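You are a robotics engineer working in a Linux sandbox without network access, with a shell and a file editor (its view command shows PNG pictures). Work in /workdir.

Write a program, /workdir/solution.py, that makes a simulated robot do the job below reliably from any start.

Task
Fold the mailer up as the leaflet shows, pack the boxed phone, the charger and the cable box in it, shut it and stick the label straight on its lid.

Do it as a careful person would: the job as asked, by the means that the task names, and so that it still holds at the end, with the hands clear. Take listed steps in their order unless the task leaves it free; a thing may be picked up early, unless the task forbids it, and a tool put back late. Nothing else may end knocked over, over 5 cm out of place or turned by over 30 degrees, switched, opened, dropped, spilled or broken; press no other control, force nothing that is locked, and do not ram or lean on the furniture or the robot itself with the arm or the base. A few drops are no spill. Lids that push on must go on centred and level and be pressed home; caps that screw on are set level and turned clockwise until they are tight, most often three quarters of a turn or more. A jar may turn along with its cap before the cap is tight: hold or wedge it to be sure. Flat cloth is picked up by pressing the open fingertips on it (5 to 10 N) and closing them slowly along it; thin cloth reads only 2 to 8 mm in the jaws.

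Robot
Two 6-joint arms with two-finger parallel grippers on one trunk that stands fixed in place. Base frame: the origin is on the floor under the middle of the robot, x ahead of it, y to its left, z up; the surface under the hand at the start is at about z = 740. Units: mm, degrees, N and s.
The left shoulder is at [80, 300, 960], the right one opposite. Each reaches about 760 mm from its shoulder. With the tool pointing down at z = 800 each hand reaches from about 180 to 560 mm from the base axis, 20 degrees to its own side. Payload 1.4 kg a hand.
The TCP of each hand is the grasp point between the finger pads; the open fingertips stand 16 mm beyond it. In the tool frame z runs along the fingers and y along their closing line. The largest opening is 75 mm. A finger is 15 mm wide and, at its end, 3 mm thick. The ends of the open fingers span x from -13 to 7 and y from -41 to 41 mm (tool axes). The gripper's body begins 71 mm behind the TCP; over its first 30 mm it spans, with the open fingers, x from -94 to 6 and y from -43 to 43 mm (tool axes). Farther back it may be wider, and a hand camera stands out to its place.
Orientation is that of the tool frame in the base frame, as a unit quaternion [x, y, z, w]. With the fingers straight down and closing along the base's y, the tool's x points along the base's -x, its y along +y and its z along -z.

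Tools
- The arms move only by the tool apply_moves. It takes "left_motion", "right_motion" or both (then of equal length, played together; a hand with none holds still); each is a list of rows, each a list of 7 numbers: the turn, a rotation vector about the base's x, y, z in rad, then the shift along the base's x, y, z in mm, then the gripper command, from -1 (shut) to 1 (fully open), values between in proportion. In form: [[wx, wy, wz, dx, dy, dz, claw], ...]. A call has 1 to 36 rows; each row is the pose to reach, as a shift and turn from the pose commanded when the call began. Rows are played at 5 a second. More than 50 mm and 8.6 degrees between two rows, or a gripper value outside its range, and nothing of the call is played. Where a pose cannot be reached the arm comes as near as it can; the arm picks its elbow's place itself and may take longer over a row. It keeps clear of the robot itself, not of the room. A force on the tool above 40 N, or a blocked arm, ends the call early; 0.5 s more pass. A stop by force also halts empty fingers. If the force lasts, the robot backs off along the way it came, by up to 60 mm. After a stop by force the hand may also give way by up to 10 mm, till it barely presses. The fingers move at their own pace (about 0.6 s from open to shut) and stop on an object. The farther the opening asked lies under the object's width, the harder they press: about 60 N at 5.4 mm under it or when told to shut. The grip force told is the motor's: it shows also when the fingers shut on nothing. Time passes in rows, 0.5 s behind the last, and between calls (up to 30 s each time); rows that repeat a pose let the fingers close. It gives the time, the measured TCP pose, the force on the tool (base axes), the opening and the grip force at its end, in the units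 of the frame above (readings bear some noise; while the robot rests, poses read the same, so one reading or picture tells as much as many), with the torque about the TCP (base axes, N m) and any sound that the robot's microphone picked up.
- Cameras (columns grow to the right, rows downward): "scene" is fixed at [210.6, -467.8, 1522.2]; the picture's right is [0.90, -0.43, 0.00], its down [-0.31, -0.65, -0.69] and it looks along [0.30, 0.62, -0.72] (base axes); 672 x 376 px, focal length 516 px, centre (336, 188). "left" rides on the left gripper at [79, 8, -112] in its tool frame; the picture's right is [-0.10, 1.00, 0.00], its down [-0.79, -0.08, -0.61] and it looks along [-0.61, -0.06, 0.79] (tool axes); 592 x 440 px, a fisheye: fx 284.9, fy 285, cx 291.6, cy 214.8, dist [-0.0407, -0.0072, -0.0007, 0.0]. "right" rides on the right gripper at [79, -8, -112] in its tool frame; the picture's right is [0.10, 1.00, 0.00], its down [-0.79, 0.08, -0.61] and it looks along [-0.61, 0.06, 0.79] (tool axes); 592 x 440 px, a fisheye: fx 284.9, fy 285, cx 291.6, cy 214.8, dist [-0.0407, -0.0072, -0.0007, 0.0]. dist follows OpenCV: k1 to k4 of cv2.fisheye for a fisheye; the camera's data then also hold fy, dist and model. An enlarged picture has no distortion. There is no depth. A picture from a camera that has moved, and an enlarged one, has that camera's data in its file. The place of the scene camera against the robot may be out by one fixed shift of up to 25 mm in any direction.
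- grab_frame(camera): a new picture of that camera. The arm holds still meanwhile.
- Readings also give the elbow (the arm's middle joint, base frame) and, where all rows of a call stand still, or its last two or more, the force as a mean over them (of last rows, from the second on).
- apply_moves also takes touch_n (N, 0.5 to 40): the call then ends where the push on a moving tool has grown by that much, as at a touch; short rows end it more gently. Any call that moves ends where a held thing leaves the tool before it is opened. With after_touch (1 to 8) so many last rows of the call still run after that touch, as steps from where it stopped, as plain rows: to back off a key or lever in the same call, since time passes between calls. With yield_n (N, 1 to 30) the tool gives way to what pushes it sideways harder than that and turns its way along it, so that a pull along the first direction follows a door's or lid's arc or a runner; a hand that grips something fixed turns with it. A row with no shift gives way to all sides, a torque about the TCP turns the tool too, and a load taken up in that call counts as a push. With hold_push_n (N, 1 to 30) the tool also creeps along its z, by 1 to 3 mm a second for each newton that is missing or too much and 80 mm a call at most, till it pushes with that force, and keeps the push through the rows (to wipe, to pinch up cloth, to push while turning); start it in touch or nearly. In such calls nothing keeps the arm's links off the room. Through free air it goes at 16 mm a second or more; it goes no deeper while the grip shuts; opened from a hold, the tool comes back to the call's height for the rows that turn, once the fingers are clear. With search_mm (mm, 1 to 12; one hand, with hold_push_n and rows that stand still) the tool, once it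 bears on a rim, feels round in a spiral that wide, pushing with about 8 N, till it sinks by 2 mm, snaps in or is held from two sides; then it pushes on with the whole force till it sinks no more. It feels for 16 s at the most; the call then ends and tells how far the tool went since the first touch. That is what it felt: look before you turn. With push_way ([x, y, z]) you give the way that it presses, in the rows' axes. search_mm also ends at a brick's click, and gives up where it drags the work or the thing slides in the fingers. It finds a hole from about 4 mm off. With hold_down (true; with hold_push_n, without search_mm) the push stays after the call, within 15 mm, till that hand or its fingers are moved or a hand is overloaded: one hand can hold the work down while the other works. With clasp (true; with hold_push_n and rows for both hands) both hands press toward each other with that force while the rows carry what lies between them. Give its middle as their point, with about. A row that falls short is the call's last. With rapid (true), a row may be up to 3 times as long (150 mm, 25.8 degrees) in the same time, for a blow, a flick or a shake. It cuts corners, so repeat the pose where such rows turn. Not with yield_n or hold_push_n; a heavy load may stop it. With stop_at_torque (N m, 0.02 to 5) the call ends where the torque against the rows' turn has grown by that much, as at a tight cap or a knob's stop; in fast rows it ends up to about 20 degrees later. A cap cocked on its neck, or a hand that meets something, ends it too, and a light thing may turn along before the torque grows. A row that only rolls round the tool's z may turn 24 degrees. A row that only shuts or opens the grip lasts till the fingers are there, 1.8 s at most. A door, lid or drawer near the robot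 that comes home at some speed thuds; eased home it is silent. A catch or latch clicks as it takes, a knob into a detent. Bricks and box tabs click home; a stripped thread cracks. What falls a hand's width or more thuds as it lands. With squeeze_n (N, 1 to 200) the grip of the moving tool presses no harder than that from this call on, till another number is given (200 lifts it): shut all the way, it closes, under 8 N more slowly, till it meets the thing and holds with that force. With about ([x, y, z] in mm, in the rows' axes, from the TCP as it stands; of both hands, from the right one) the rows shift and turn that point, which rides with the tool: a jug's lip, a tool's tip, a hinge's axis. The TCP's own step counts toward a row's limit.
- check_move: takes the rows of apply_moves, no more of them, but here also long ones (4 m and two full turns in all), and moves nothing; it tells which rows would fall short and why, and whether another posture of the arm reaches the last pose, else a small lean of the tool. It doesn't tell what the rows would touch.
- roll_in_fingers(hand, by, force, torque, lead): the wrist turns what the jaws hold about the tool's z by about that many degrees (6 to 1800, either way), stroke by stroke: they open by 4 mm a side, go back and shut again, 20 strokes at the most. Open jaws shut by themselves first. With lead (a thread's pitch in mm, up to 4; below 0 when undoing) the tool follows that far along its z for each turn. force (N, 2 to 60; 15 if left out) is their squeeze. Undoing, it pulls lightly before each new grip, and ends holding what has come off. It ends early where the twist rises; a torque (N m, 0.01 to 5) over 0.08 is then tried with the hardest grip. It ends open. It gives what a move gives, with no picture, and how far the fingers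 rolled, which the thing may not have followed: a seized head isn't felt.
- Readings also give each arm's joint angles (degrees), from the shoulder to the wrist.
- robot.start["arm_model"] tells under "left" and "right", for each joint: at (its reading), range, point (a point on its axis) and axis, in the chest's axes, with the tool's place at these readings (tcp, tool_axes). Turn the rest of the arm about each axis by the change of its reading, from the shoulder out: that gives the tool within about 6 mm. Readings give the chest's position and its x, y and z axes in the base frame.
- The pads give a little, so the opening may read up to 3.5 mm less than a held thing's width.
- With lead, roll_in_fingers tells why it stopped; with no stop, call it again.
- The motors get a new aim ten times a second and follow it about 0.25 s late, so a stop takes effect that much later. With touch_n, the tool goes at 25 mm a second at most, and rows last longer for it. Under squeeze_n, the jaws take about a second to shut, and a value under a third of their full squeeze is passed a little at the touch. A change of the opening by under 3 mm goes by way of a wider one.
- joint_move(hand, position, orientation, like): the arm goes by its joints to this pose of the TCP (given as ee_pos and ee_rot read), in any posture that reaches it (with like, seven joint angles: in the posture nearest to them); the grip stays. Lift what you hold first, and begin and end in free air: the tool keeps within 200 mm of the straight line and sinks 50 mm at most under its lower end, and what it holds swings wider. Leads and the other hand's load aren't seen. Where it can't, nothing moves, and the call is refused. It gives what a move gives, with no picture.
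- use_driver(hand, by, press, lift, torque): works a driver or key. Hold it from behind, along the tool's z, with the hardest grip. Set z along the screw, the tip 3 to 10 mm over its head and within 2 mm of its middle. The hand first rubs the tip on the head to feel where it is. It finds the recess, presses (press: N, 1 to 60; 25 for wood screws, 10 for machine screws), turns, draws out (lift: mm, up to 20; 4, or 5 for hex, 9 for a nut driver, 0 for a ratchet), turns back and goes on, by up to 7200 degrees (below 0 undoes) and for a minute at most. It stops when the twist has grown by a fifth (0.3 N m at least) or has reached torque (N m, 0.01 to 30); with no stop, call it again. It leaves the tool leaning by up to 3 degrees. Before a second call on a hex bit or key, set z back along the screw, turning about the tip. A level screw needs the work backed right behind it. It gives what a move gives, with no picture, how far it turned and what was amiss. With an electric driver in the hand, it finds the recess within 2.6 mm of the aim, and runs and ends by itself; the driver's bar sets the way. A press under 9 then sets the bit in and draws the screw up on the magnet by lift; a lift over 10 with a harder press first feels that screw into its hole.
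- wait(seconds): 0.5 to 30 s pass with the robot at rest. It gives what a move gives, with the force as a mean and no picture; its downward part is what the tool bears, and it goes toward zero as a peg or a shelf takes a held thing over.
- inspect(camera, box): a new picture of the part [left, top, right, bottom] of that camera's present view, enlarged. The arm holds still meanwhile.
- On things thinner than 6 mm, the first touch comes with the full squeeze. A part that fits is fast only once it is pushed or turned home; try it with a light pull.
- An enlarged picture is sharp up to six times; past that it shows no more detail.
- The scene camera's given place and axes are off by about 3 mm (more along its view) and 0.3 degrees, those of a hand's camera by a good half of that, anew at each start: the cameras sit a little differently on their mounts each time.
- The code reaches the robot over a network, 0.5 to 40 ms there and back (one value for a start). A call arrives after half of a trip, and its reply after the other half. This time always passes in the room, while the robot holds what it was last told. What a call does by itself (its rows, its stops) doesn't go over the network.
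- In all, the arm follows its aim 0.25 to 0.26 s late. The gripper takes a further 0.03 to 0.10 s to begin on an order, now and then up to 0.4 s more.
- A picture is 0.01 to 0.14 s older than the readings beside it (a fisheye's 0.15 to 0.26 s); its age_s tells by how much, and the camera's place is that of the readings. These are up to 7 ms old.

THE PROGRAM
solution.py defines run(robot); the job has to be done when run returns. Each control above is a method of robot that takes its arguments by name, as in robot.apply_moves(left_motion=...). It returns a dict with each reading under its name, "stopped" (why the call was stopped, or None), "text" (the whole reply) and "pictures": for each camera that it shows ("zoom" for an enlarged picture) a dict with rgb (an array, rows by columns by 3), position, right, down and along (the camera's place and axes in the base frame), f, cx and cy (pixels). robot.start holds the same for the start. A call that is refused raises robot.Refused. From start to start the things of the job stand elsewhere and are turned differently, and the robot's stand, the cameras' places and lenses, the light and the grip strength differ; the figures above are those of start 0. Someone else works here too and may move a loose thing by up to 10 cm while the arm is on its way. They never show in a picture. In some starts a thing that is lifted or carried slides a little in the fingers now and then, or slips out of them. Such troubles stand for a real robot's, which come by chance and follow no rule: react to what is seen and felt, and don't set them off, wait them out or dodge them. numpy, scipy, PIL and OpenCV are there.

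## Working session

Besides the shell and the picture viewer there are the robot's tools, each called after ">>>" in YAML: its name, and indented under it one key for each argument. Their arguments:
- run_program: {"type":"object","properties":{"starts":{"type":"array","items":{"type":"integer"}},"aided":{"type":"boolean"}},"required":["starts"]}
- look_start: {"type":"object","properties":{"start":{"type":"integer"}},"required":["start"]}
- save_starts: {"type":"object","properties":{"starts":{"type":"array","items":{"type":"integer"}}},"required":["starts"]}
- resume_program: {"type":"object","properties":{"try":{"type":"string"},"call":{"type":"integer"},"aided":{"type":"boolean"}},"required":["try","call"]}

Start 0 reads:
clock: 0.0
left_ee_pos: [366.2, 307.1, 954.2]
left_ee_rot: [0.008, 1.0, -0.002, 0.002]
left_ft_force: [-0.5, -1.0, -0.1]
left_torque: [-0.01, -0.02, 0.03]
left_opening: 74.9
left_gripper_force: 0.1
left_joint angles: [-1.1, 17.2, 0.0, 90.5, 72.1, 89.8, -2.0]
left_elbow: [157.9, 301.9, 1211.9]
right_ee_pos: [271.6, -15.0, 954.9]
right_ee_rot: [-0.006, 1.0, 0.001, 0.003]
right_ft_force: [-0.4, 0.2, -1.5]
right_torque: [0.0, -0.02, -0.03]
right_opening: 74.9
right_gripper_force: 0.0
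right_joint angles: [48.2, 24.6, 0.0, 80.3, 74.9, 90.2, 47.5]
right_elbow: [145.9, -202.8, 1200.2]
chest position: [0.0, 0.1, 959.9]
chest axes: [[1.0, 0.0004, 0.0], [-0.0004, 1.0, 0.0], [0.0, 0.0, 1.0]]
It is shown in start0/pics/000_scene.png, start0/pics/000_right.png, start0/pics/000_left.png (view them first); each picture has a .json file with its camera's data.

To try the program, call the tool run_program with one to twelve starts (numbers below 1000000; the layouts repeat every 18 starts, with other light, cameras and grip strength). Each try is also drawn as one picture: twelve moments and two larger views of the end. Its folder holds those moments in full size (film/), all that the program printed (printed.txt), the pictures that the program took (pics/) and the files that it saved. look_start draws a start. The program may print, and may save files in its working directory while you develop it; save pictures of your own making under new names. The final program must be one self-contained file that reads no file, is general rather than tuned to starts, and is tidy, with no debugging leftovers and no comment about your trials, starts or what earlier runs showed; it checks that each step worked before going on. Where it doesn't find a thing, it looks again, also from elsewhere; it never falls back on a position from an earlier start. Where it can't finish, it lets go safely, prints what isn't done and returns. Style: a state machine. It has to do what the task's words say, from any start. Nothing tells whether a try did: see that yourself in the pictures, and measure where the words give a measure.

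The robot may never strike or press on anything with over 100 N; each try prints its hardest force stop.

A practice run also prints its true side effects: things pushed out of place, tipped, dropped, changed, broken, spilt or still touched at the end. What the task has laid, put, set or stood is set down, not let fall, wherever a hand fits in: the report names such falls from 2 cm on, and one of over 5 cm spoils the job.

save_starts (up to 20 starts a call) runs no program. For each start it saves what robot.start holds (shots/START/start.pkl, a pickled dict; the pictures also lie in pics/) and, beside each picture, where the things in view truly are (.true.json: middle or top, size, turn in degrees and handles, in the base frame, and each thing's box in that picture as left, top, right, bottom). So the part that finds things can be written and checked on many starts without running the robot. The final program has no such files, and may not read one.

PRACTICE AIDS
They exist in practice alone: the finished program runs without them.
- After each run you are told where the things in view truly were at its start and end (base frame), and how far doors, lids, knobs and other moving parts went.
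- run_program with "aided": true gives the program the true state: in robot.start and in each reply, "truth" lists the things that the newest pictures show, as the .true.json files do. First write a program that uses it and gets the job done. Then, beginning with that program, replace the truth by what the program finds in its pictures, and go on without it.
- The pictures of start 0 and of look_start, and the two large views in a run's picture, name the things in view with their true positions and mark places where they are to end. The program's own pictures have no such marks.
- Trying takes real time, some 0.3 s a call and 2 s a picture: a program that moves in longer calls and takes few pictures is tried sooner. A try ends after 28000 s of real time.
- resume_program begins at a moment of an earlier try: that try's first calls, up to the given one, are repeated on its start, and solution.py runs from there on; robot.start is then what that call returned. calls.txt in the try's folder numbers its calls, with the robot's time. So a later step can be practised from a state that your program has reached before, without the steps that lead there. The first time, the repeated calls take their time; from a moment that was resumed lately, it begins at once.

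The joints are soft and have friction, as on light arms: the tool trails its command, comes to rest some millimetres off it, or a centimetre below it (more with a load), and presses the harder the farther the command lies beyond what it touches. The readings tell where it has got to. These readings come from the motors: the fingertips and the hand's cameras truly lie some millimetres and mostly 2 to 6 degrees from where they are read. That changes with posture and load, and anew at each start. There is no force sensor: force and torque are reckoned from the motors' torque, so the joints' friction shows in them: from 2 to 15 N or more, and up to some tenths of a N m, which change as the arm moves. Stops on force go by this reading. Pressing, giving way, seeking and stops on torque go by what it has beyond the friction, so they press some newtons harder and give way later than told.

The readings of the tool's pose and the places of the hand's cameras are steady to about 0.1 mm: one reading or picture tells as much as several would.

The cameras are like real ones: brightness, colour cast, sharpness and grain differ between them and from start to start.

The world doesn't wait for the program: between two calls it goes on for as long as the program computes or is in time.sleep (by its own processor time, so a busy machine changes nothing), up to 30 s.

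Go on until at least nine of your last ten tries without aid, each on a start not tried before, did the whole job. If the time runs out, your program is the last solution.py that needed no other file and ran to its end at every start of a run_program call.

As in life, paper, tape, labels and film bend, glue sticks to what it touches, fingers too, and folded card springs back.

```bash
cd /workdir; ls -laR . | head -50; cat start0/pics/*.json; nproc; free -g; python3 -V; pip list 2>/dev/null
```

```text
.:
total 16
drwxr-xr-x  4 agent agent 4096 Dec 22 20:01 .
drwxr-xr-x 22 root  root  4096 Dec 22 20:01 ..
drwxr-xr-x  2 agent agent 4096 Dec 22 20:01 pics
drwxr-xr-x  3 agent agent 4096 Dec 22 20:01 start0

./pics:
total 8
drwxr-xr-x 2 agent agent 4096 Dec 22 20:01 .
drwxr-xr-x 4 agent agent 4096 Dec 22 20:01 ..

./start0:
total 12
drwxr-xr-x 3 agent agent 4096 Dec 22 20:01 .
drwxr-xr-x 4 agent agent 4096 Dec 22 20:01 ..
drwxr-xr-x 2 agent agent 4096 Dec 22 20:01 pics

./start0/pics:
total 1008
drwxr-xr-x 2 agent agent   4096 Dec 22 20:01 .
drwxr-xr-x 3 agent agent   4096 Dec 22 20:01 ..
-rw-r--r-- 1 agent agent    271 Jan  1  1970 000_left.json
-rw-r--r-- 1 agent agent 312574 Jan  1  1970 000_left.png
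-rw-r--r-- 1 agent agent    270 Jan  1  1970 000_right.json
-rw-r--r-- 1 agent agent 325840 Jan  1  1970 000_right.png
-rw-r--r-- 1 agent agent    195 Jan  1  1970 000_scene.json
-rw-r--r-- 1 agent agent 365434 Jan  1  1970 000_scene.png
{"position": [287.2, 317.1, 1066.5], "right": [0.1138, 0.9935, -0.0029], "down": [0.7836, -0.088, 0.615], "along": [0.6108, -0.0722, -0.7886], "f": 284.9, "cx": 291.6, "cy": 214.8, "fy": 285.0, "dist": [-0.0407, -0.0072, -0.0007, 0.0], "model": "fisheye", "age_s": 0.259}{"position": [191.8, -23.8, 1066.4], "right": [-0.1091, 0.9941, 0.0019], "down": [0.782, 0.0846, 0.6175], "along": [0.6136, 0.0688, -0.7866], "f": 284.9, "cx": 291.6, "cy": 214.8, "fy": 285.0, "dist": [-0.0407, -0.0072, -0.0007, 0.0], "model": "fisheye", "age_s": 0.216}{"position": [210.6, -467.8, 1522.2], "right": [0.9023, -0.4311, 0.0], "down": [-0.3125, -0.654, -0.6889], "along": [0.297, 0.6216, -0.7248], "f": 516.5, "cx": 336.0, "cy": 188.0, "age_s": 0.101}2
               total        used        free      shared  buff/cache   available
Mem:               3           0           3           0           0           3
Swap:              0           0           0
Python 3.13.15
```

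View /workdir/start0/pics/000_scene.png

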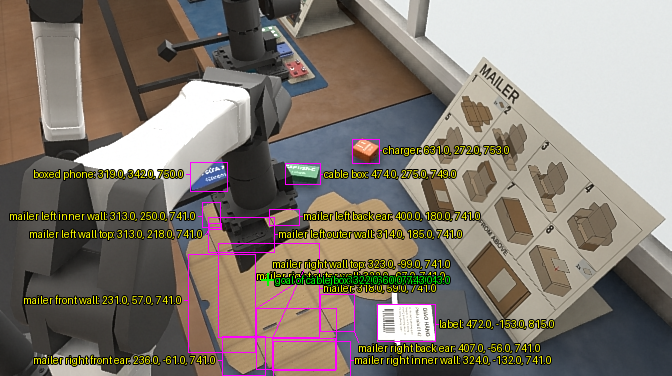

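View /workdir/start0/pics/000_right.png

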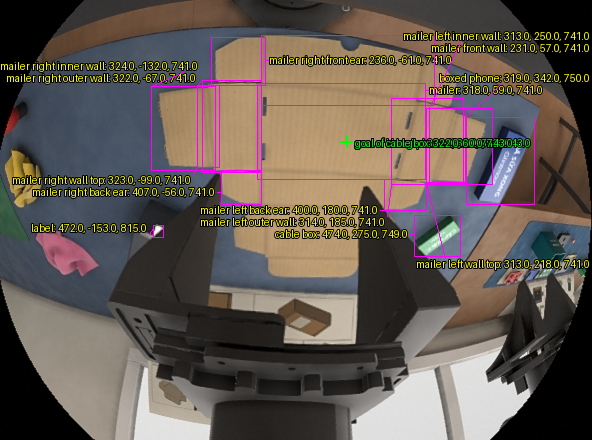

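View /workdir/start0/pics/000_left.png

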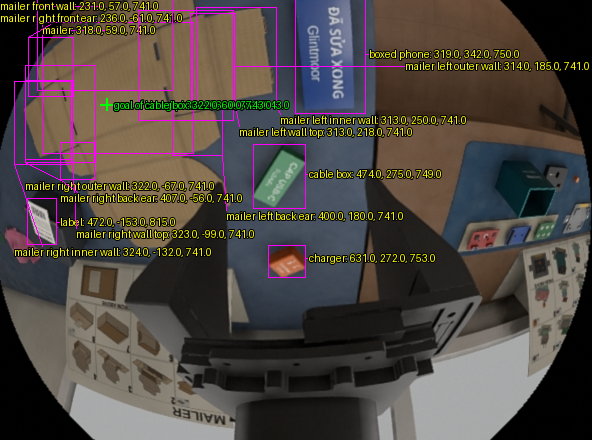

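>>> save_starts:
  starts: [0,1,2,3,4,5,6,7,8,9,10,11,12,13,14,15,16,17]

```text
shots/0: start.pkl, pics/000_scene.true.json, pics/000_right.true.json, pics/000_left.true.json
shots/1: start.pkl, pics/000_scene.true.json, pics/000_right.true.json, pics/000_left.true.json
shots/2: start.pkl, pics/000_scene.true.json, pics/000_right.true.json, pics/000_left.true.json
shots/3: start.pkl, pics/000_scene.true.json, pics/000_right.true.json, pics/000_left.true.json
shots/4: start.pkl, pics/000_scene.true.json, pics/000_right.true.json, pics/000_left.true.json
shots/5: start.pkl, pics/000_scene.true.json, pics/000_right.true.json, pics/000_left.true.json
shots/6: start.pkl, pics/000_scene.true.json, pics/000_right.true.json, pics/000_left.true.json
shots/7: start.pkl, pics/000_scene.true.json, pics/000_right.true.json, pics/000_left.true.json
shots/8: start.pkl, pics/000_scene.true.json, pics/000_right.true.json, pics/000_left.true.json
shots/9: start.pkl, pics/000_scene.true.json, pics/000_right.true.json, pics/000_left.true.json
shots/10: start.pkl, pics/000_scene.true.json, pics/000_right.true.json, pics/000_left.true.json
shots/11: start.pkl, pics/000_scene.true.json, pics/000_right.true.json, pics/000_left.true.json
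shots/12: start.pkl, pics/000_scene.true.json, pics/000_right.true.json, pics/000_left.true.json
shots/13: start.pkl, pics/000_scene.true.json, pics/000_right.true.json, pics/000_left.true.json
shots/14: start.pkl, pics/000_scene.true.json, pics/000_right.true.json, pics/000_left.true.json
shots/15: start.pkl, pics/000_scene.true.json, pics/000_right.true.json, pics/000_left.true.json
shots/16: start.pkl, pics/000_scene.true.json, pics/000_right.true.json, pics/000_left.true.json
shots/17: start.pkl, pics/000_scene.true.json, pics/000_right.true.json, pics/000_left.true.json
```

```bash
cd /workdir; ls -R shots | head -30; python3 -c "
import numpy, scipy, cv2, PIL; print(numpy.__version__, scipy.__version__, cv2.__version__, PIL.__version__)
try:
  import matplotlib; print('mpl')
except Exception as e: print(e)
try:
  import mujoco; print('mj')
except Exception as e: print(e)
"; df -h /workdir
```

```text
shots:
0
1
10
11
12
13
14
15
16
17
2
3
4
5
6
7
8
9

shots/0:
pics
start.pkl

shots/0/pics:
000_left.json
000_left.png
000_left.true.json
000_right.json
000_right.png
2.3.5 1.16.1 4.12.0 12.3.0
No module named 'matplotlib'
mj
Filesystem      Size  Used Avail Use% Mounted on
/dev/vda        252G  1.4G   80G   2% /
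```

```bash
cd /workdir; cat shots/0/pics/000_scene.true.json; echo; cat shots/0/pics/000_right.true.json; echo; python3 -c "
import pickle
d=pickle.load(open('shots/0/start.pkl','rb'))
for k,v in d.items():
    if k=='pictures':
        for c,p in v.items(): print(c,{a:(b if a!='rgb' else b.shape) for a,b in p.items()})
    else: print(k,':',v)
"
```

```text
{"time_s": 0.0, "things": [{"name": "mailer", "centre": [318.0, 59.0, 741.0], "size": [192.0, 115.0, 3.0], "yaw": -88.0, "tilt": 0, "foot_top_z": [740.0, 743.0], "box": [218, 243, 319, 337]}, {"name": "boxed phone", "centre": [319.0, 342.0, 750.0], "size": [56.0, 130.0, 20.0], "yaw": -90.0, "tilt": 0, "foot_top_z": [740.0, 760.0], "box": [190, 162, 227, 191]}, {"name": "mailer inside", "top": [322.0, 60.0, 743.0], "size": [148.0, 88.0], "yaw": -88.0}, {"name": "charger", "centre": [631.0, 272.0, 753.0], "size": [40.0, 48.0, 26.0], "yaw": 29.0, "tilt": 0, "foot_top_z": [740.0, 766.0], "box": [352, 139, 379, 163]}, {"name": "cable box", "centre": [474.0, 275.0, 749.0], "size": [34.0, 80.0, 18.0], "yaw": -125.0, "tilt": 0, "foot_top_z": [740.0, 758.0], "box": [285, 163, 320, 184]}, {"name": "label", "centre": [472.0, -153.0, 815.0], "size": [60.0, 84.0, 0.0], "yaw": -117.0, "tilt": 0, "foot_top_z": [814.0, 816.0], "box": [377, 304, 435, 341]}, {"name": "mailer right front ear", "centre": [236.0, -61.0, 741.0], "handles": [[241.0, -81.0, 741.0]], "moves": "turns", "axis": [-1.0, -0.03, 0.0], "pivot": [233.0, -36.0, 741.0], "now": -0.0, "shut_open": [90.0, 0.0], "box": [222, 336, 265, 375]}, {"name": "mailer front wall", "centre": [231.0, 57.0, 741.0], "moves": "turns", "axis": [-0.03, 1.0, 0.0], "pivot": [261.0, 58.0, 741.0], "now": 0.0, "shut_open": [90.0, 0.0], "box": [188, 254, 255, 352]}, {"name": "mailer left inner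 wall", "centre": [313.0, 250.0, 741.0], "handles": [[312.0, 272.0, 741.0]], "moves": "turns", "axis": [1.0, 0.03, 0.0], "pivot": [313.0, 221.0, 741.0], "now": 0.0, "shut_open": [90.0, 0.0], "box": [202, 202, 220, 227]}, {"name": "mailer right outer wall", "centre": [322.0, -67.0, 741.0], "moves": "turns", "axis": [-1.0, -0.03, 0.0], "pivot": [321.0, -37.0, 741.0], "now": -0.0, "shut_open": [90.0, 0.0], "box": [256, 308, 336, 369]}, {"name": "mailer left wall top", "centre": [313.0, 218.0, 741.0], "moves": "turns", "axis": [1.0, 0.03, 0.0], "pivot": [314.0, 215.0, 741.0], "now": 0.0, "shut_open": [90.0, 0.0], "box": [209, 223, 221, 229]}, {"name": "mailer right wall top", "centre": [323.0, -99.0, 741.0], "moves": "turns", "axis": [-1.0, -0.03, 0.0], "pivot": [323.0, -96.0, 741.0], "now": 0.0, "shut_open": [90.0, 0.0], "box": [272, 338, 335, 370]}, {"name": "mailer left back ear", "centre": [400.0, 180.0, 741.0], "handles": [[396.0, 200.0, 741.0]], "moves": "turns", "axis": [1.0, 0.03, 0.0], "pivot": [403.0, 155.0, 741.0], "now": 0.0, "shut_open": [90.0, 0.0], "box": [269, 209, 299, 225]}, {"name": "mailer left outer wall", "centre": [314.0, 185.0, 741.0], "moves": "turns", "axis": [1.0, 0.03, 0.0], "pivot": [315.0, 156.0, 741.0], "now": -0.0, "shut_open": [90.0, 0.0], "box": [208, 217, 274, 252]}, {"name": "mailer right inner wall", "centre": [324.0, -132.0, 741.0], "handles": [[324.0, -153.0, 741.0]], "moves": "turns", "axis": [-1.0, -0.03, 0.0], "pivot": [323.0, -103.0, 741.0], "now": 0.0, "shut_open": [90.0, 0.0], "box": [273, 341, 350, 376]}, {"name": "mailer right back ear", "centre": [407.0, -56.0, 741.0], "handles": [[404.0, -77.0, 741.0]], "moves": "turns", "axis": [-1.0, -0.03, 0.0], "pivot": [409.0, -31.0, 741.0], "now": 0.0, "shut_open": [90.0, 0.0], "box": [320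, 294, 354, 331]}]}
{"time_s": 0.0, "things": [{"name": "mailer", "centre": [318.0, 59.0, 741.0], "size": [192.0, 115.0, 3.0], "yaw": -88.0, "tilt": 0, "foot_top_z": [740.0, 743.0], "box": [257, 83, 425, 179]}, {"name": "boxed phone", "centre": [319.0, 342.0, 750.0], "size": [56.0, 130.0, 20.0], "yaw": -90.0, "tilt": 0, "foot_top_z": [740.0, 760.0], "box": [466, 117, 534, 204]}, {"name": "mailer inside", "top": [322.0, 60.0, 743.0], "size": [148.0, 88.0], "yaw": -88.0}, {"name": "charger", "centre": [631.0, 272.0, 753.0], "size": [40.0, 48.0, 26.0], "yaw": 29.0, "tilt": 0, "foot_top_z": [740.0, 766.0]}, {"name": "cable box", "centre": [474.0, 275.0, 749.0], "size": [34.0, 80.0, 18.0], "yaw": -125.0, "tilt": 0, "foot_top_z": [740.0, 758.0], "box": [414, 215, 460, 256]}, {"name": "label", "centre": [472.0, -153.0, 815.0], "size": [60.0, 84.0, 0.0], "yaw": -117.0, "tilt": 0, "foot_top_z": [814.0, 816.0], "box": [153, 225, 163, 237]}, {"name": "mailer right front ear", "centre": [236.0, -61.0, 741.0], "handles": [[241.0, -81.0, 741.0]], "moves": "turns", "axis": [-1.0, -0.03, 0.0], "pivot": [233.0, -36.0, 741.0], "now": -0.0, "shut_open": [90.0, 0.0], "box": [211, 37, 265, 85]}, {"name": "mailer front wall", "centre": [231.0, 57.0, 741.0], "moves": "turns", "axis": [-0.03, 1.0, 0.0], "pivot": [261.0, 58.0, 741.0], "now": 0.0, "shut_open": [90.0, 0.0], "box": [261, 35, 434, 105]}, {"name": "mailer left inner wall", "centre": [313.0, 250.0, 741.0], "handles": [[312.0, 272.0, 741.0]], "moves": "turns", "axis": [1.0, 0.03, 0.0], "pivot": [313.0, 221.0, 741.0], "now": 0.0, "shut_open": [90.0, 0.0], "box": [429, 108, 492, 184]}, {"name": "mailer right outer wall", "centre": [322.0, -67.0, 741.0], "moves": "turns", "axis": [-1.0, -0.03, 0.0], "pivot": [321.0, -37.0, 741.0], "now":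 -0.0, "shut_open": [90.0, 0.0], "box": [202, 80, 261, 172]}, {"name": "mailer left wall top", "centre": [313.0, 218.0, 741.0], "moves": "turns", "axis": [1.0, 0.03, 0.0], "pivot": [314.0, 215.0, 741.0], "now": 0.0, "shut_open": [90.0, 0.0], "box": [426, 108, 465, 182]}, {"name": "mailer right wall top", "centre": [323.0, -99.0, 741.0], "moves": "turns", "axis": [-1.0, -0.03, 0.0], "pivot": [323.0, -96.0, 741.0], "now": 0.0, "shut_open": [90.0, 0.0], "box": [197, 85, 219, 167]}, {"name": "mailer left back ear", "centre": [400.0, 180.0, 741.0], "handles": [[396.0, 200.0, 741.0]], "moves": "turns", "axis": [1.0, 0.03, 0.0], "pivot": [403.0, 155.0, 741.0], "now": 0.0, "shut_open": [90.0, 0.0], "box": [384, 179, 426, 210]}, {"name": "mailer left outer wall", "centre": [314.0, 185.0, 741.0], "moves": "turns", "axis": [1.0, 0.03, 0.0], "pivot": [315.0, 156.0, 741.0], "now": -0.0, "shut_open": [90.0, 0.0], "box": [391, 98, 463, 184]}, {"name": "mailer right inner wall", "centre": [324.0, -132.0, 741.0], "handles": [[324.0, -153.0, 741.0]], "moves": "turns", "axis": [-1.0, -0.03, 0.0], "pivot": [323.0, -103.0, 741.0], "now": 0.0, "shut_open": [90.0, 0.0], "box": [151, 86, 215, 170]}, {"name": "mailer right back ear", "centre": [407.0, -56.0, 741.0], "handles": [[404.0, -77.0, 741.0]], "moves": "turns", "axis": [-1.0, -0.03, 0.0], "pivot": [409.0, -31.0, 741.0], "now": 0.0, "shut_open": [90.0, 0.0], "box": [221, 170, 261, 204]}]}
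stopped : None
text : clock: 0.0
left_ee_pos: [366.2, 307.1, 954.2]
left_ee_rot: [0.008, 1.0, -0.002, 0.002]
left_ft_force: [-0.5, -1.0, -0.1]
left_torque: [-0.01, -0.02, 0.03]
left_opening: 74.9
left_gripper_force: 0.1
left_joint angles: [-1.1, 17.2, 0.0, 90.5, 72.1, 89.8, -2.0]
left_elbow: [157.9, 301.9, 1211.9]
right_ee_pos: [271.6, -15.0, 954.9]
right_ee_rot: [-0.006, 1.0, 0.001, 0.003]
right_ft_force: [-0.4, 0.2, -1.5]
right_torque: [0.0, -0.02, -0.03]
right_opening: 74.9
right_gripper_force: 0.0
right_joint angles: [48.2, 24.6, 0.0, 80.3, 74.9, 90.2, 47.5]
right_elbow: [145.9, -202.8, 1200.2]
chest position: [0.0, 0.1, 959.9]
chest axes: [[1.0, 0.0004, 0.0], [-0.0004, 1.0, 0.0], [0.0, 0.0, 1.0]]
clock : 0.0
left_ee_pos : [366.2, 307.1, 954.2]
left_ee_rot : [0.008, 1.0, -0.002, 0.002]
left_ft_force : [-0.5, -1.0, -0.1]
left_torque : [-0.01, -0.02, 0.03]
left_opening : 74.9
left_gripper_force : 0.1
left_joint angles : [-1.1, 17.2, 0.0, 90.5, 72.1, 89.8, -2.0]
left_elbow : [157.9, 301.9, 1211.9]
right_ee_pos : [271.6, -15.0, 954.9]
right_ee_rot : [-0.006, 1.0, 0.001, 0.003]
right_ft_force : [-0.4, 0.2, -1.5]
right_torque : [0.0, -0.02, -0.03]
right_opening : 74.9
right_gripper_force : 0.0
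right_joint angles : [48.2, 24.6, 0.0, 80.3, 74.9, 90.2, 47.5]
right_elbow : [145.9, -202.8, 1200.2]
chest position : [0.0, 0.1, 959.9]
chest axes : [[1.0, 0.0004, 0.0], [-0.0004, 1.0, 0.0], [0.0, 0.0, 1.0]]
scene {'position': array([ 210.6, -467.8, 1522.2]), 'right': array([ 0.9023, -0.4311,  0.    ]), 'down': array([-0.3125, -0.654 , -0.6889]), 'along': array([ 0.297 ,  0.6216, -0.7248]), 'f': 516.5, 'cx': 336.0, 'cy': 188.0, 'age_s': 0.101, 'rgb': (376, 672, 3)}
right {'position': array([ 191.8,  -23.8, 1066.4]), 'right': array([-0.1091,  0.9941,  0.0019]), 'down': array([0.782 , 0.0846, 0.6175]), 'along': array([ 0.6136,  0.0688, -0.7866]), 'f': 284.9, 'cx': 291.6, 'cy': 214.8, 'fy': 285.0, 'dist': array([-0.0407, -0.0072, -0.0007,  0.    ]), 'model': 'fisheye', 'age_s': 0.216, 'rgb': (440, 592, 3)}
left {'position': array([ 287.2,  317.1, 1066.5]), 'right': array([ 0.1138,  0.9935, -0.0029]), 'down': array([ 0.7836, -0.088 ,  0.615 ]), 'along': array([ 0.6108, -0.0722, -0.7886]), 'f': 284.9, 'cx': 291.6, 'cy': 214.8, 'fy': 285.0, 'dist': array([-0.0407, -0.0072, -0.0007,  0.    ]), 'model': 'fisheye', 'age_s': 0.259, 'rgb': (440, 592, 3)}
arm_model : {'left': {'at': [-1.15, 17.21, 0.0, 90.52, 72.12, 89.78, -2.03], 'range': [[-148.0, 173.0], [-88.0, 118.0], [0.0, 0.0], [2.0, 175.0], [-88.0, 88.0], [2.0, 178.0], [-118.0, 118.0]], 'point': [[60.0, 300.0, -40.9], [80.0, 300.4, 0.0], [80.0, 300.4, 0.0], [158.1, 301.9, 252.2], [409.7, 307.0, 234.7], [449.4, 307.8, 160.8], [410.0, 306.9, 125.4]], 'axis': [[0.0, 0.0, -1.0], [-0.02, 0.9998, 0.0], [0.0, 0.0, 0.0], [-0.02, 0.9998, 0.0], [-0.02, 0.9998, 0.0], [0.9998, 0.02, 0.0026], [-0.0027, 0.0038, 1.0]], 'slides': [False, False, False, False, False, False, False], 'tcp': [366.3, 307.0, -5.7], 'tool_axes': [[-0.9999, 0.0154,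 -0.0028], [0.0154, 0.9999, -0.0038], [0.0027, -0.0038, -1.0]]}, 'right': {'at': [48.24, 24.56, 0.0, 80.27, 74.86, 90.16, 47.51], 'range': [[-148.0, 173.0], [-88.0, 118.0], [0.0, 0.0], [2.0, 175.0], [-88.0, 88.0], [2.0, 178.0], [-118.0, 118.0]], 'point': [[60.0, -300.0, -40.9], [73.3, -285.1, 0.0], [73.3, -285.1, 0.0], [146.4, -203.2, 240.1], [314.4, -15.1, 235.4], [341.0, 14.6, 161.6], [314.9, -14.8, 126.1]], 'axis': [[0.0, 0.0, 1.0], [-0.7459, 0.6661, 0.0], [0.0, 0.0, 0.0], [-0.7459, 0.6661, 0.0], [-0.7459, 0.6661, 0.0], [-0.6661, -0.7459, -0.0055], [0.0058, 0.0022, -1.0]], 'slides': [False, False, False, False, False, False, False], 'tcp': [271.6, -15.0, -5.1], 'tool_axes': [[-0.9999, -0.0126, -0.0058], [-0.0127, 0.9999, 0.0021], [0.0058, 0.0022, -1.0]]}}
```

View /workdir/shots/0/pics/000_scene.png

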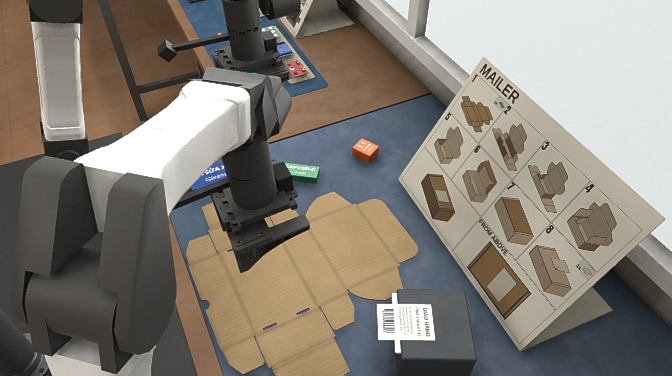

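```bash
cd /workdir; cat > solution.py <<'E'
import numpy as np, cv2
def save(n, p): cv2.imwrite(n+'.png', cv2.cvtColor(p['rgb'], cv2.COLOR_RGB2BGR))
def run(robot):
    for i,b in enumerate([[395,50,672,355],[440,55,552,170],[490,110,625,260],[405,120,540,260],[460,215,610,335],[360,280,480,376]]):
        r=robot.inspect(camera='scene', box=b)
        print(r['text'], {k:(v if k!='rgb' else v.shape) for k,v in r['pictures']['zoom'].items()})
    rows=[[0,0,0,0,-40*i,10*i,1] for i in range(1,9)]
    r=robot.apply_moves(right_motion=rows)
    print(r['text'], r.keys(), r['pictures'].keys())
    r=robot.grab_frame(camera='scene')
    print(r['text'], r.keys())
    r=robot.inspect(camera='scene', box=[170,180,430,376])
E
```

```text
(no output)
```

>>> run_program:
  starts: [0]
  aided: true

```text
start 0: the program ran to its end; ended at 2 s after 9 calls; force stops 0; side effects: none; picture: runs/002_start0/film.png
truly, at the start (base frame, mm): mailer middle [318.0, 59.0, 741.0], turned -88.0 degrees; boxed phone middle [319.0, 342.0, 750.0], turned -90.0 degrees; mailer inside top [322.0, 60.0, 743.0], turned -88.0 degrees; charger middle [631.0, 272.0, 753.0], turned 29.0 degrees; cable box middle [474.0, 275.0, 749.0], turned -125.0 degrees; label middle [472.0, -153.0, 815.0], turned -117.0 degrees; mailer right front ear middle [236.0, -61.0, 741.0], turned to -0.0 degrees (shut 90.0, open 0.0); mailer front wall middle [231.0, 57.0, 741.0], turned to 0.0 degrees (shut 90.0, open 0.0); mailer left inner wall middle [313.0, 250.0, 741.0], turned to 0.0 degrees (shut 90.0, open 0.0); mailer right outer wall middle [322.0, -67.0, 741.0], turned to -0.0 degrees (shut 90.0, open 0.0); mailer left wall top middle [313.0, 218.0, 741.0], turned to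 0.0 degrees (shut 90.0, open 0.0); mailer right wall top middle [323.0, -99.0, 741.0], turned to 0.0 degrees (shut 90.0, open 0.0); mailer left back ear middle [400.0, 180.0, 741.0], turned to 0.0 degrees (shut 90.0, open 0.0); mailer left outer wall middle [314.0, 185.0, 741.0], turned to -0.0 degrees (shut 90.0, open 0.0); mailer right inner wall middle [324.0, -132.0, 741.0], turned to 0.0 degrees (shut 90.0, open 0.0); mailer right back ear middle [407.0, -56.0, 741.0], turned to 0.0 degrees (shut 90.0, open 0.0)
truly, at the end (base frame, mm): mailer middle [318.0, 59.0, 741.0], turned -88.0 degrees; boxed phone middle [319.0, 342.0, 750.0], turned -90.0 degrees; mailer inside top [322.0, 60.0, 743.0], turned -88.0 degrees; charger middle [631.0, 272.0, 753.0], turned 29.0 degrees; cable box middle [474.0, 275.0, 749.0], turned -125.0 degrees; label middle [472.0, -153.0, 815.0], turned -117.0 degrees; mailer left inner wall middle [313.0, 250.0, 741.0], turned to 0.0 degrees (shut 90.0, open 0.0); mailer left wall top middle [313.0, 218.0, 741.0], turned to 0.0 degrees (shut 90.0, open 0.0); mailer left back ear middle [400.0, 180.0, 741.0], turned to 0.0 degrees (shut 90.0, open 0.0); mailer left outer wall middle [314.0, 185.0, 741.0], turned to -0.0 degrees (shut 90.0, open 0.0); air blower middle [257.0, -448.0, 797.0], turned -90.0 degrees; mailer left lid wing middle [488.0, 171.0, 741.0], turned to 0.0 degrees (shut 90.0, open 0.0); mailer left front ear middle [229.0, 175.0, 741.0], turned to -0.0 degrees (shut 90.0, open 0.0); dust brush middle [257.0, -514.0, 780.0], turned -90.0 degrees; mailer back wall middle [405.0, 62.0, 741.0], turned to -0.0 degrees (shut 90.0, open 0.0); yellow cloth middle [389.0, -497.0, 760.0], its own corners [[459.0, -534.0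, 749.0], [385.0, -497.0, 741.0], [330.0, -509.0, 757.0], [365.0, -438.0, 752.0]], 19% lying open
truly, parts that move: mailer right front ear turns from 90 (shut) to 0 (open) degrees: -0 at the start, -0 to -0 on the way, -0 at the end; mailer front wall turns from 90 (shut) to 0 (open) degrees: 0 at the start, 0 to 0 on the way, 0 at the end; mailer left inner wall turns from 90 (shut) to 0 (open) degrees: 0 at the start, 0 to 0 on the way, 0 at the end; mailer right outer wall turns from 90 (shut) to 0 (open) degrees: -0 at the start, -0 to -0 on the way, -0 at the end; mailer left wall top turns from 90 (shut) to 0 (open) degrees: 0 at the start, 0 to 0 on the way, 0 at the end; mailer right wall top turns from 90 (shut) to 0 (open) degrees: 0 at the start, 0 to 0 on the way, 0 at the end; mailer left back ear turns from 90 (shut) to 0 (open) degrees: 0 at the start, 0 to 0 on the way, 0 at the end; mailer left outer wall turns from 90 (shut) to 0 (open) degrees: -0 at the start, -0 to -0 on the way, -0 at the end
, 'age_s': 0.128, 'rgb': (376, 672, 3)}
2.51 times; it has an f, cx and cy of its own {'position': array([ 210.6, -467.8, 1522.2]), 'right': array([ 0.9023, -0.4311,  0.    ]), 'down': array([-0.3125, -0.654 , -0.6889]), 'along': array([ 0.297 ,  0.6216, -0.7248]), 'f': 1294.8, 'cx': -170.2, 'cy': 195.5, 'age_s': 0.115, 'rgb': (376, 672, 3)}
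2.69 times; it has an f, cx and cy of its own {'position': array([ 210.6, -467.8, 1522.2]), 'right': array([ 0.9023, -0.4311,  0.    ]), 'down': array([-0.3125, -0.654 , -0.6889]), 'along': array([ 0.297 ,  0.6216, -0.7248]), 'f': 1387.2, 'cx': -30.6, 'cy': 182.6, 'age_s': 0.125, 'rgb': (376, 672, 3)}
3.13 times; it has an f, cx and cy of its own {'position': array([ 210.6, -467.8, 1522.2]), 'right': array([ 0.9023, -0.4311,  0.    ]), 'down': array([-0.3125, -0.654 , -0.6889]), 'along': array([ 0.297 ,  0.6216, -0.7248]), 'f': 1618.4, 'cx': -287.5, 'cy': -84.6, 'age_s': 0.112, 'rgb': (376, 672, 3)}
3.92 times; it has an f, cx and cy of its own {'position': array([ 210.6, -467.8, 1522.2]), 'right': array([ 0.9023, -0.4311,  0.    ]), 'down': array([-0.3125, -0.654 , -0.6889]), 'along': array([ 0.297 ,  0.6216, -0.7248]), 'f': 2023.1, 'cx': 7.0, 'cy': -360.3, 'age_s': 0.099, 'rgb': (376, 672, 3)}
clock: 2.2
left_ee_pos: [366.3, 306.8, 954.2]
left_ee_rot: [0.008, 1.0, -0.002, 0.002]
left_ft_force: [0.9, -0.1, 0.6]
left_torque: [0.03, 0.0, -0.02]
left_opening: 74.9
left_gripper_force: 0.0
left_joint angles: [-1.1, 17.2, 0.0, 90.5, 72.1, 89.8, -2.0]
left_elbow: [157.9, 301.9, 1211.9]
right_ee_pos: [273.4, -331.5, 1030.6]
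right_ee_rot: [0.016, 1.0, -0.005, 0.005]
right_ft_force: [-2.2, 0.0, -3.0]
right_torque: [-0.02, -0.09, -0.05]
right_opening: 74.9
right_gripper_force: 0.1
right_joint angles: [-6.9, -2.4, 0.0, 95.2, 86.5, 90.6, -5.1]
right_elbow: [69.1, -301.0, 1224.0]
right joints allow a turn about the tool's z of: [60.0, -40.0]
chest position: [0.0, 0.1, 959.9]
chest axes: [[1.0, 0.0, 0.0], [0.0, 1.0, 0.0], [0.0, 0.0, 1.0]] dict_keys(['stopped', 'text', 'clock', 'left_ee_pos', 'left_ee_rot', 'left_ft_force', 'left_torque', 'left_opening', 'left_gripper_force', 'left_joint angles', 'left_elbow', 'right_ee_pos', 'right_ee_rot', 'right_ft_force', 'right_torque', 'right_opening', 'right_gripper_force', 'right_joint angles', 'right_elbow', "right joints allow a turn about the tool's z of", 'chest position', 'chest axes', 'truth', 'pictures']) dict_keys([])
taken dict_keys(['stopped', 'text', 'taken', 'truth', 'pictures'])
```

```bash
cd /workdir; ls -R runs; cat runs/002_start0/calls.txt; head -20 runs/002_start0/printed.txt
```

```text
runs:
002_start0

runs/002_start0:
calls.txt
film
film.png
pics
printed.txt
solution.py

runs/002_start0/film:
00_0s.png
01_0s.png
02_0s.png
03_2s.png
04_2s.png
05_2s.png
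06_2s.png
07_2s.png
08_2s.png
09_2s.png
10_2s.png
11_2s.png

runs/002_start0/pics:
000_left.json
000_left.png
000_right.json
000_right.png
000_scene.json
000_scene.png
001_zoom.json
001_zoom.png
002_zoom.json
002_zoom.png
003_zoom.json
003_zoom.png
004_zoom.json
004_zoom.png
005_zoom.json
005_zoom.png
006_zoom.json
006_zoom.png
008_scene.json
008_scene.png
009_zoom.json
009_zoom.png
1 0.0 s inspect
2 0.1 s inspect
3 0.1 s inspect
4 0.1 s inspect
5 0.1 s inspect
6 0.1 s inspect
7 2.2 s apply_moves
8 2.3 s grab_frame
9 2.3 s inspect
1.23 times; it has an f, cx and cy of its own {'position': array([ 210.6, -467.8, 1522.2]), 'right': array([ 0.9023, -0.4311,  0.    ]), 'down': array([-0.3125, -0.654 , -0.6889]), 'along': array([ 0.297 ,  0.6216, -0.7248]), 'f': 636.8, 'cx': 257.8, 'cy': 170.1, 'age_s': 0.108, 'rgb': (376, 672, 3)}
3.27 times; it has an f, cx and cy of its own {'position': array([ 210.6, -467.8, 1522.2]), 'right': array([ 0.9023, -0.4311,  0.    ]), 'down': array([-0.3125, -0.654 , -0.6889]), 'along': array([ 0.297 ,  0.6216, -0.7248]), 'f': 1688.8, 'cx': -187.1, 'cy': 434.9, 'age_s': 0.128, 'rgb': (376, 672, 3)}
2.51 times; it has an f, cx and cy of its own {'position': array([ 210.6, -467.8, 1522.2]), 'right': array([ 0.9023, -0.4311,  0.    ]), 'down': array([-0.3125, -0.654 , -0.6889]), 'along': array([ 0.297 ,  0.6216, -0.7248]), 'f': 1294.8, 'cx': -170.2, 'cy': 195.5, 'age_s': 0.115, 'rgb': (376, 672, 3)}
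2.69 times; it has an f, cx and cy of its own {'position': array([ 210.6, -467.8, 1522.2]), 'right': array([ 0.9023, -0.4311,  0.    ]), 'down': array([-0.3125, -0.654 , -0.6889]), 'along': array([ 0.297 ,  0.6216, -0.7248]), 'f': 1387.2, 'cx': -30.6, 'cy': 182.6, 'age_s': 0.125, 'rgb': (376, 672, 3)}
3.13 times; it has an f, cx and cy of its own {'position': array([ 210.6, -467.8, 1522.2]), 'right': array([ 0.9023, -0.4311,  0.    ]), 'down': array([-0.3125, -0.654 , -0.6889]), 'along': array([ 0.297 ,  0.6216, -0.7248]), 'f': 1618.4, 'cx': -287.5, 'cy': -84.6, 'age_s': 0.112, 'rgb': (376, 672, 3)}
3.92 times; it has an f, cx and cy of its own {'position': array([ 210.6, -467.8, 1522.2]), 'right': array([ 0.9023, -0.4311,  0.    ]), 'down': array([-0.3125, -0.654 , -0.6889]), 'along': array([ 0.297 ,  0.6216, -0.7248]), 'f': 2023.1, 'cx': 7.0, 'cy': -360.3, 'age_s': 0.099, 'rgb': (376, 672, 3)}
clock: 2.2
left_ee_pos: [366.3, 306.8, 954.2]
left_ee_rot: [0.008, 1.0, -0.002, 0.002]
left_ft_force: [0.9, -0.1, 0.6]
left_torque: [0.03, 0.0, -0.02]
left_opening: 74.9
left_gripper_force: 0.0
left_joint angles: [-1.1, 17.2, 0.0, 90.5, 72.1, 89.8, -2.0]
left_elbow: [157.9, 301.9, 1211.9]
right_ee_pos: [273.4, -331.5, 1030.6]
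right_ee_rot: [0.016, 1.0, -0.005, 0.005]
right_ft_force: [-2.2, 0.0, -3.0]
right_torque: [-0.02, -0.09, -0.05]
right_opening: 74.9
```

View /workdir/runs/002_start0/film.png

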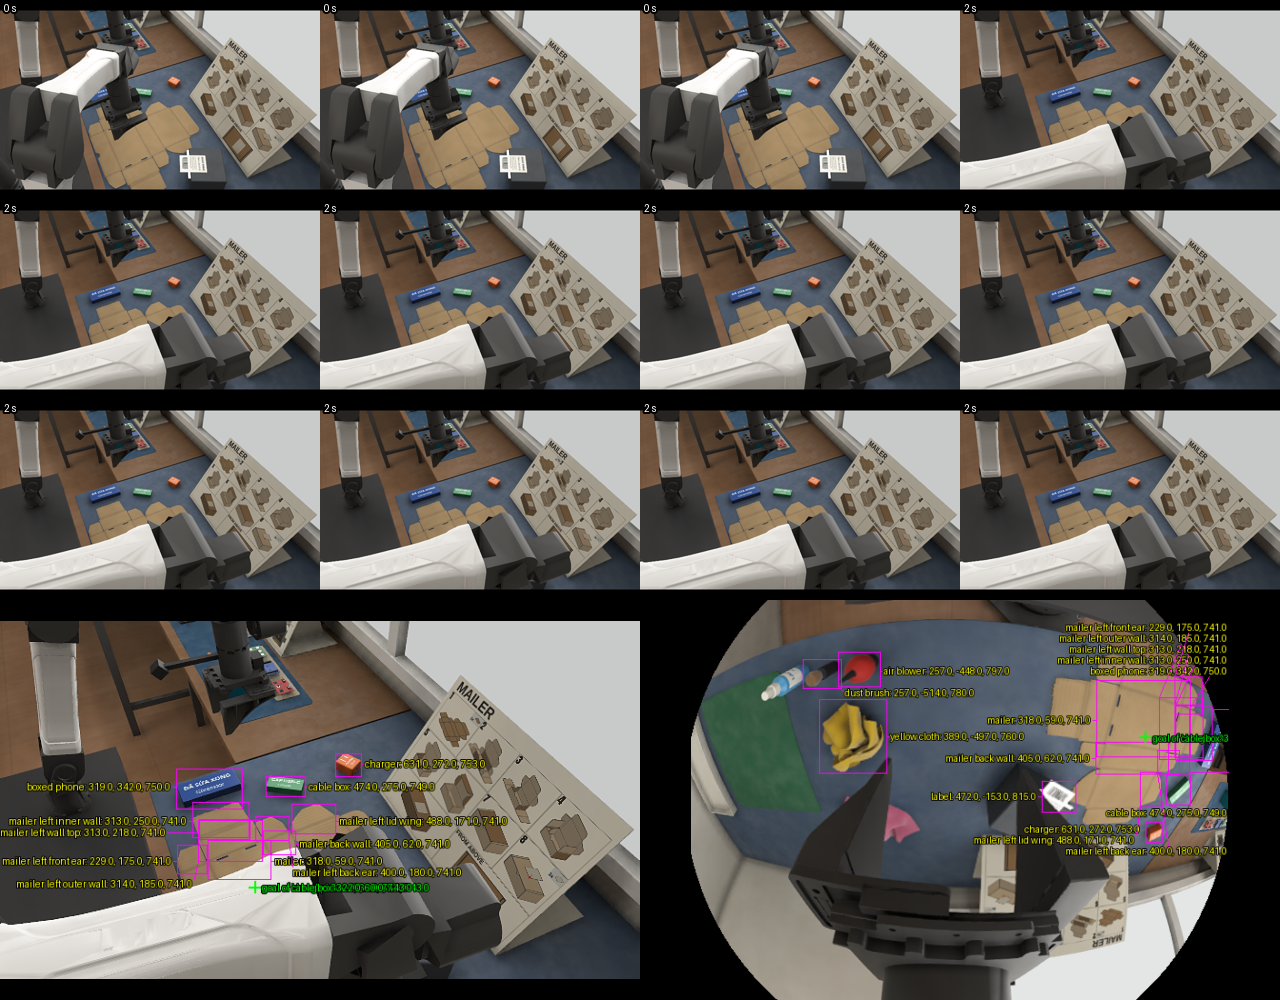

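```bash
cd /workdir; mkdir -p v; python3 -c "
import cv2,numpy as np
ims=[cv2.imread(f'runs/002_start0/pics/00{i}_zoom.png') for i in (2,3,4,5)]
cv2.imwrite('v/a.png',np.vstack([np.hstack(ims[:2]),np.hstack(ims[2:])]))
"
```

```text
(no output)
```

View /workdir/v/a.png

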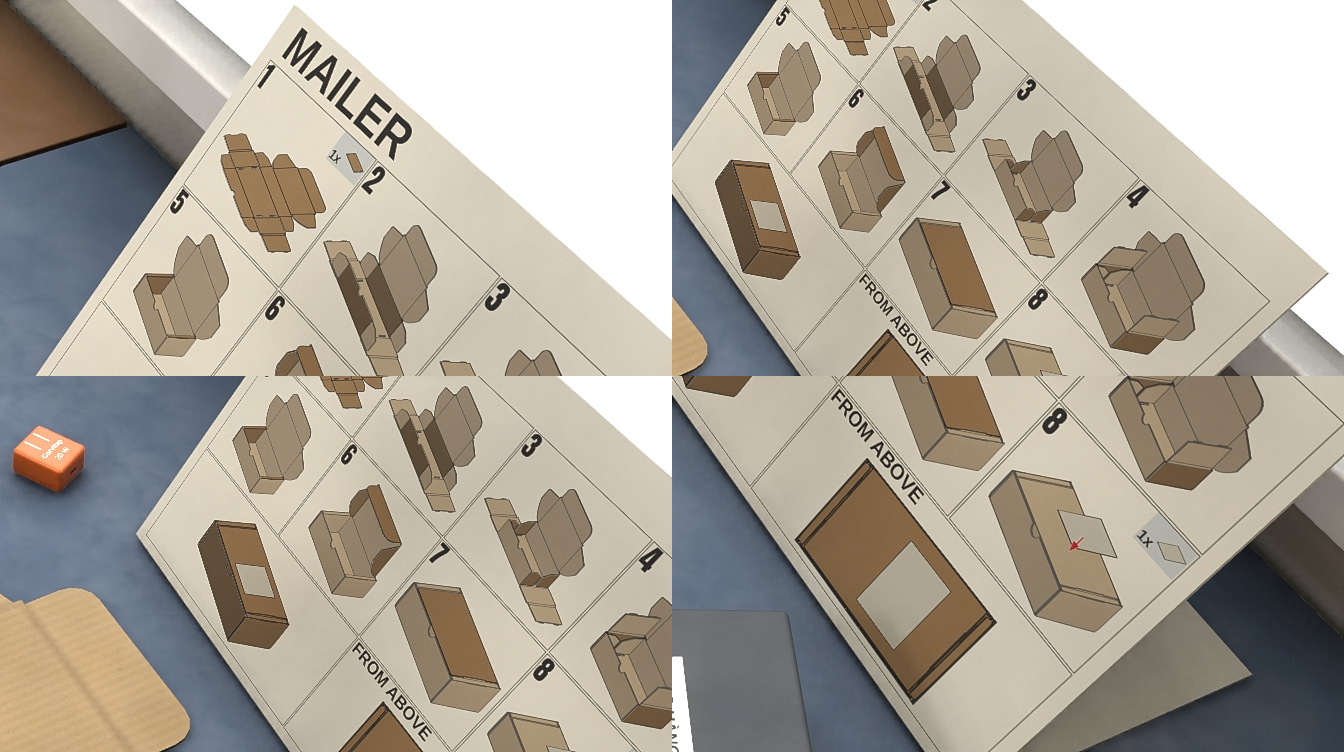

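```bash
cd /workdir; python3 -c "
import json,pickle,numpy as np,cv2
for s in range(18):
    T={}
    for c in ('scene','left','right'):
        for t in json.load(open(f'shots/{s}/pics/000_{c}.true.json'))['things']: T[t['name']]=t
    d=pickle.load(open(f'shots/{s}/start.pkl','rb'))
    print(s,'|'.join(f\"{n[:7]} {[int(x) for x in T[n]['centre']]} {T[n]['yaw']:.0f} {[int(x) for x in T[n]['size']]}\" for n in ('mailer','boxed phone','charger','cable box','label') if n in T))
    print('    ',d['left_ee_pos'],d['right_ee_pos'],d['pictures']['scene']['position'],d['pictures']['scene']['f'], [n for n in T if not n.startswith('mailer') and n not in ('boxed phone','charger','cable box','label')])
ims=[cv2.imread(f'shots/{s}/pics/000_scene.png') for s in range(18)]
for k in range(2):
    cv2.imwrite(f'v/a{k}.png',np.vstack([np.hstack(ims[9*k+3*i:9*k+3*i+3]) for i in range(3)]))
"
```

```text
0 mailer [318, 59, 741] -88 [192, 115, 3]|boxed p [319, 342, 750] -90 [56, 130, 20]|charger [631, 272, 753] 29 [40, 48, 26]|cable b [474, 275, 749] -125 [34, 80, 18]|label [472, -153, 815] -117 [60, 84, 0]
     [366.2, 307.1, 954.2] [271.6, -15.0, 954.9] [ 210.6 -467.8 1522.2] 516.5 []
1 mailer [510, -60, 741] 84 [192, 115, 3]|boxed p [361, 300, 750] -83 [56, 130, 20]|charger [532, 231, 753] -24 [40, 48, 26]|cable b [327, 186, 749] 89 [34, 80, 18]|label [448, -365, 815] -105 [60, 84, 0]
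     [311.7, 118.6, 954.1] [311.4, -120.1, 954.9] [ 334.1 -788.1 1327.1] 494.0 []
2 mailer [395, 84, 741] -125 [192, 115, 3]|boxed p [358, 349, 750] -47 [56, 130, 20]|charger [566, 339, 753] 157 [40, 48, 26]|cable b [664, 366, 749] 148 [34, 80, 18]|label [375, -202, 815] -67 [60, 84, 0]
     [196.6, 521.1, 1000.0] [268.8, -26.9, 955.5] [  78.9 -886.6 1518.1] 516.5 ['label feeder']
3 mailer [318, 62, 741] -132 [192, 115, 3]|boxed p [343, 277, 750] -75 [56, 130, 20]|charger [567, 153, 753] 17 [40, 48, 26]|cable b [552, 239, 749] 54 [34, 80, 18]|label [305, -404, 815] -71 [60, 84, 0]
     [321.5, 231.8, 1015.5] [319.3, -97.0, 955.5] [ 298.9  724.7 1354.9] 516.5 []
4 mailer [271, -47, 741] -96 [192, 115, 3]|boxed p [274, 269, 750] 97 [56, 130, 20]|charger [521, 208, 753] -2 [40, 48, 26]|cable b [400, 229, 749] 46 [34, 80, 18]|label [356, -353, 815] -58 [60, 84, 0]
     [288.9, 167.6, 984.6] [322.3, -82.0, 954.7] [  75.4  668.8 1366.3] 513.2 []
5 mailer [356, -121, 741] -56 [192, 115, 3]|boxed p [360, 223, 750] -17 [56, 130, 20]|charger [453, 218, 753] -36 [40, 48, 26]|cable b [599, 233, 749] 107 [34, 80, 18]|label [353, -408, 815] -115 [60, 84, 0]
     [269.2, 454.5, 1016.8] [306.5, -133.2, 955.2] [  39.6  458.5 1667.5] 516.5 []
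6 mailer [362, 18, 741] -87 [192, 115, 3]|boxed p [376, 323, 750] 114 [56, 130, 20]|charger [692, 336, 753] -168 [40, 48, 26]|cable b [553, 329, 749] -134 [34, 80, 18]|label [394, -283, 815] -109 [60, 84, 0]
     [293.8, 265.1, 982.0] [293.4, -407.9, 952.6] [ 263.7  832.8 1829.4] 507.7 ['air blower', 'dust brush', 'spray bottle', 'label feeder', 'yellow cloth']
7 mailer [420, 78, 741] -104 [192, 115, 3]|boxed p [340, 339, 750] -106 [56, 130, 20]|charger [632, 227, 753] 16 [40, 48, 26]|cable b [687, 337, 749] -115 [34, 80, 18]|label [510, -187, 815] -118 [60, 84, 0]
     [327.0, 223.3, 975.4] [268.5, -34.2, 955.7] [ 302.8  791.5 1409.1] 413.4 []
8 mailer [422, 51, 741] -93 [192, 115, 3]|boxed p [392, 347, 750] 111 [56, 130, 20]|charger [522, 318, 753] -114 [40, 48, 26]|cable b [656, 274, 749] 95 [34, 80, 18]|label [496, -229, 815] -87 [60, 84, 0]
     [317.5, 236.5, 1015.3] [268.6, -28.7, 955.7] [ 188.7 -629.6 1323.9] 516.5 []
9 mailer [514, 127, 741] 69 [192, 115, 3]|boxed p [287, 347, 750] -106 [56, 130, 20]|charger [438, 386, 753] -54 [40, 48, 26]|cable b [720, 365, 749] 127 [34, 80, 18]|label [255, -258, 815] -81 [60, 84, 0]
     [303.2, 305.3, 1027.5] [268.8, -28.8, 955.1] [-114.1 1336.  1870.9] 516.5 ['label feeder']
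10 mailer [359, -2, 741] -91 [192, 115, 3]|boxed p [293, 288, 750] -84 [56, 130, 20]|charger [450, 286, 753] 91 [40, 48, 26]|cable b [505, 185, 749] 11 [34, 80, 18]|label [465, -295, 815] -103 [60, 84, 0]
     [321.5, 231.8, 953.9] [322.8, -83.1, 956.0] [  76.9 -967.4 1591.2] 516.5 []
11 mailer [536, 123, 741] 110 [192, 115, 3]|boxed p [400, 369, 750] -60 [56, 130, 20]|charger [293, 243, 753] 167 [40, 48, 26]|cable b [574, 380, 749] -15 [34, 80, 18]|label [493, -227, 815] -73 [60, 84, 0]
     [296.6, 263.3, 1009.0] [270.1, -46.8, 953.9] [ -52.1  979.9 1505.4] 516.5 []
12 mailer [263, 167, 741] -84 [192, 115, 3]|boxed p [473, 369, 750] -78 [56, 130, 20]|charger [415, 500, 753] 158 [40, 48, 26]|cable b [643, 395, 749] 166 [34, 80, 18]|label [227, -164, 815] -118 [60, 84, 0]
     [330.4, 352.4, 954.0] [267.8, 44.5, 957.4] [ 134.5 -582.  1416.4] 450.6 []
13 mailer [465, -72, 741] -123 [192, 115, 3]|boxed p [519, 200, 750] 71 [56, 130, 20]|charger [650, 252, 753] 180 [40, 48, 26]|cable b [656, 158, 749] 38 [34, 80, 18]|label [449, -421, 815] -102 [60, 84, 0]
     [265.5, 461.5, 975.3] [305.3, -133.0, 954.6] [  100.9 -1089.7  1536.6] 516.5 []
14 mailer [352, -63, 741] 14 [192, 115, 3]|boxed p [299, 326, 750] -86 [56, 130, 20]|charger [501, 255, 753] -21 [40, 48, 26]|cable b [525, 396, 749] -116 [34, 80, 18]|label [224, -308, 815] -119 [60, 84, 0]
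     [314.3, 241.4, 979.9] [316.7, -103.4, 954.8] [ 186.  -678.5 1464.3] 397.4 []
15 mailer [368, -25, 741] -97 [192, 115, 3]|boxed p [305, 248, 750] 85 [56, 130, 20]|charger [595, 156, 753] 7 [40, 48, 26]|cable b [524, 247, 749] 107 [34, 80, 18]|label [393, -336, 815] -78 [60, 84, 0]
     [298.9, 149.9, 980.3] [320.4, -93.4, 954.6] [  30.  -956.4 1623.6] 516.5 []
16 mailer [467, 133, 741] -100 [192, 115, 3]|boxed p [614, 490, 750] -148 [56, 130, 20]|charger [382, 364, 753] -105 [40, 48, 26]|cable b [728, 330, 749] 109 [34, 80, 18]|label [566, -164, 815] -86 [60, 84, 0]
     [323.0, 271.9, 954.4] [270.3, -35.6, 954.9] [ 175.5  855.5 1349.7] 488.8 []
17 mailer [272, 4, 741] -114 [192, 115, 3]|boxed p [386, 289, 750] -13 [56, 130, 20]|charger [600, 199, 753] 106 [40, 48, 26]|cable b [498, 134, 749] 142 [34, 80, 18]|label [430, -373, 815] -97 [60, 84, 0]
     [378.1, 213.6, 955.1] [256.3, -86.4, 996.6] [ 137.2 -679.7 1426.2] 487.2 []
```

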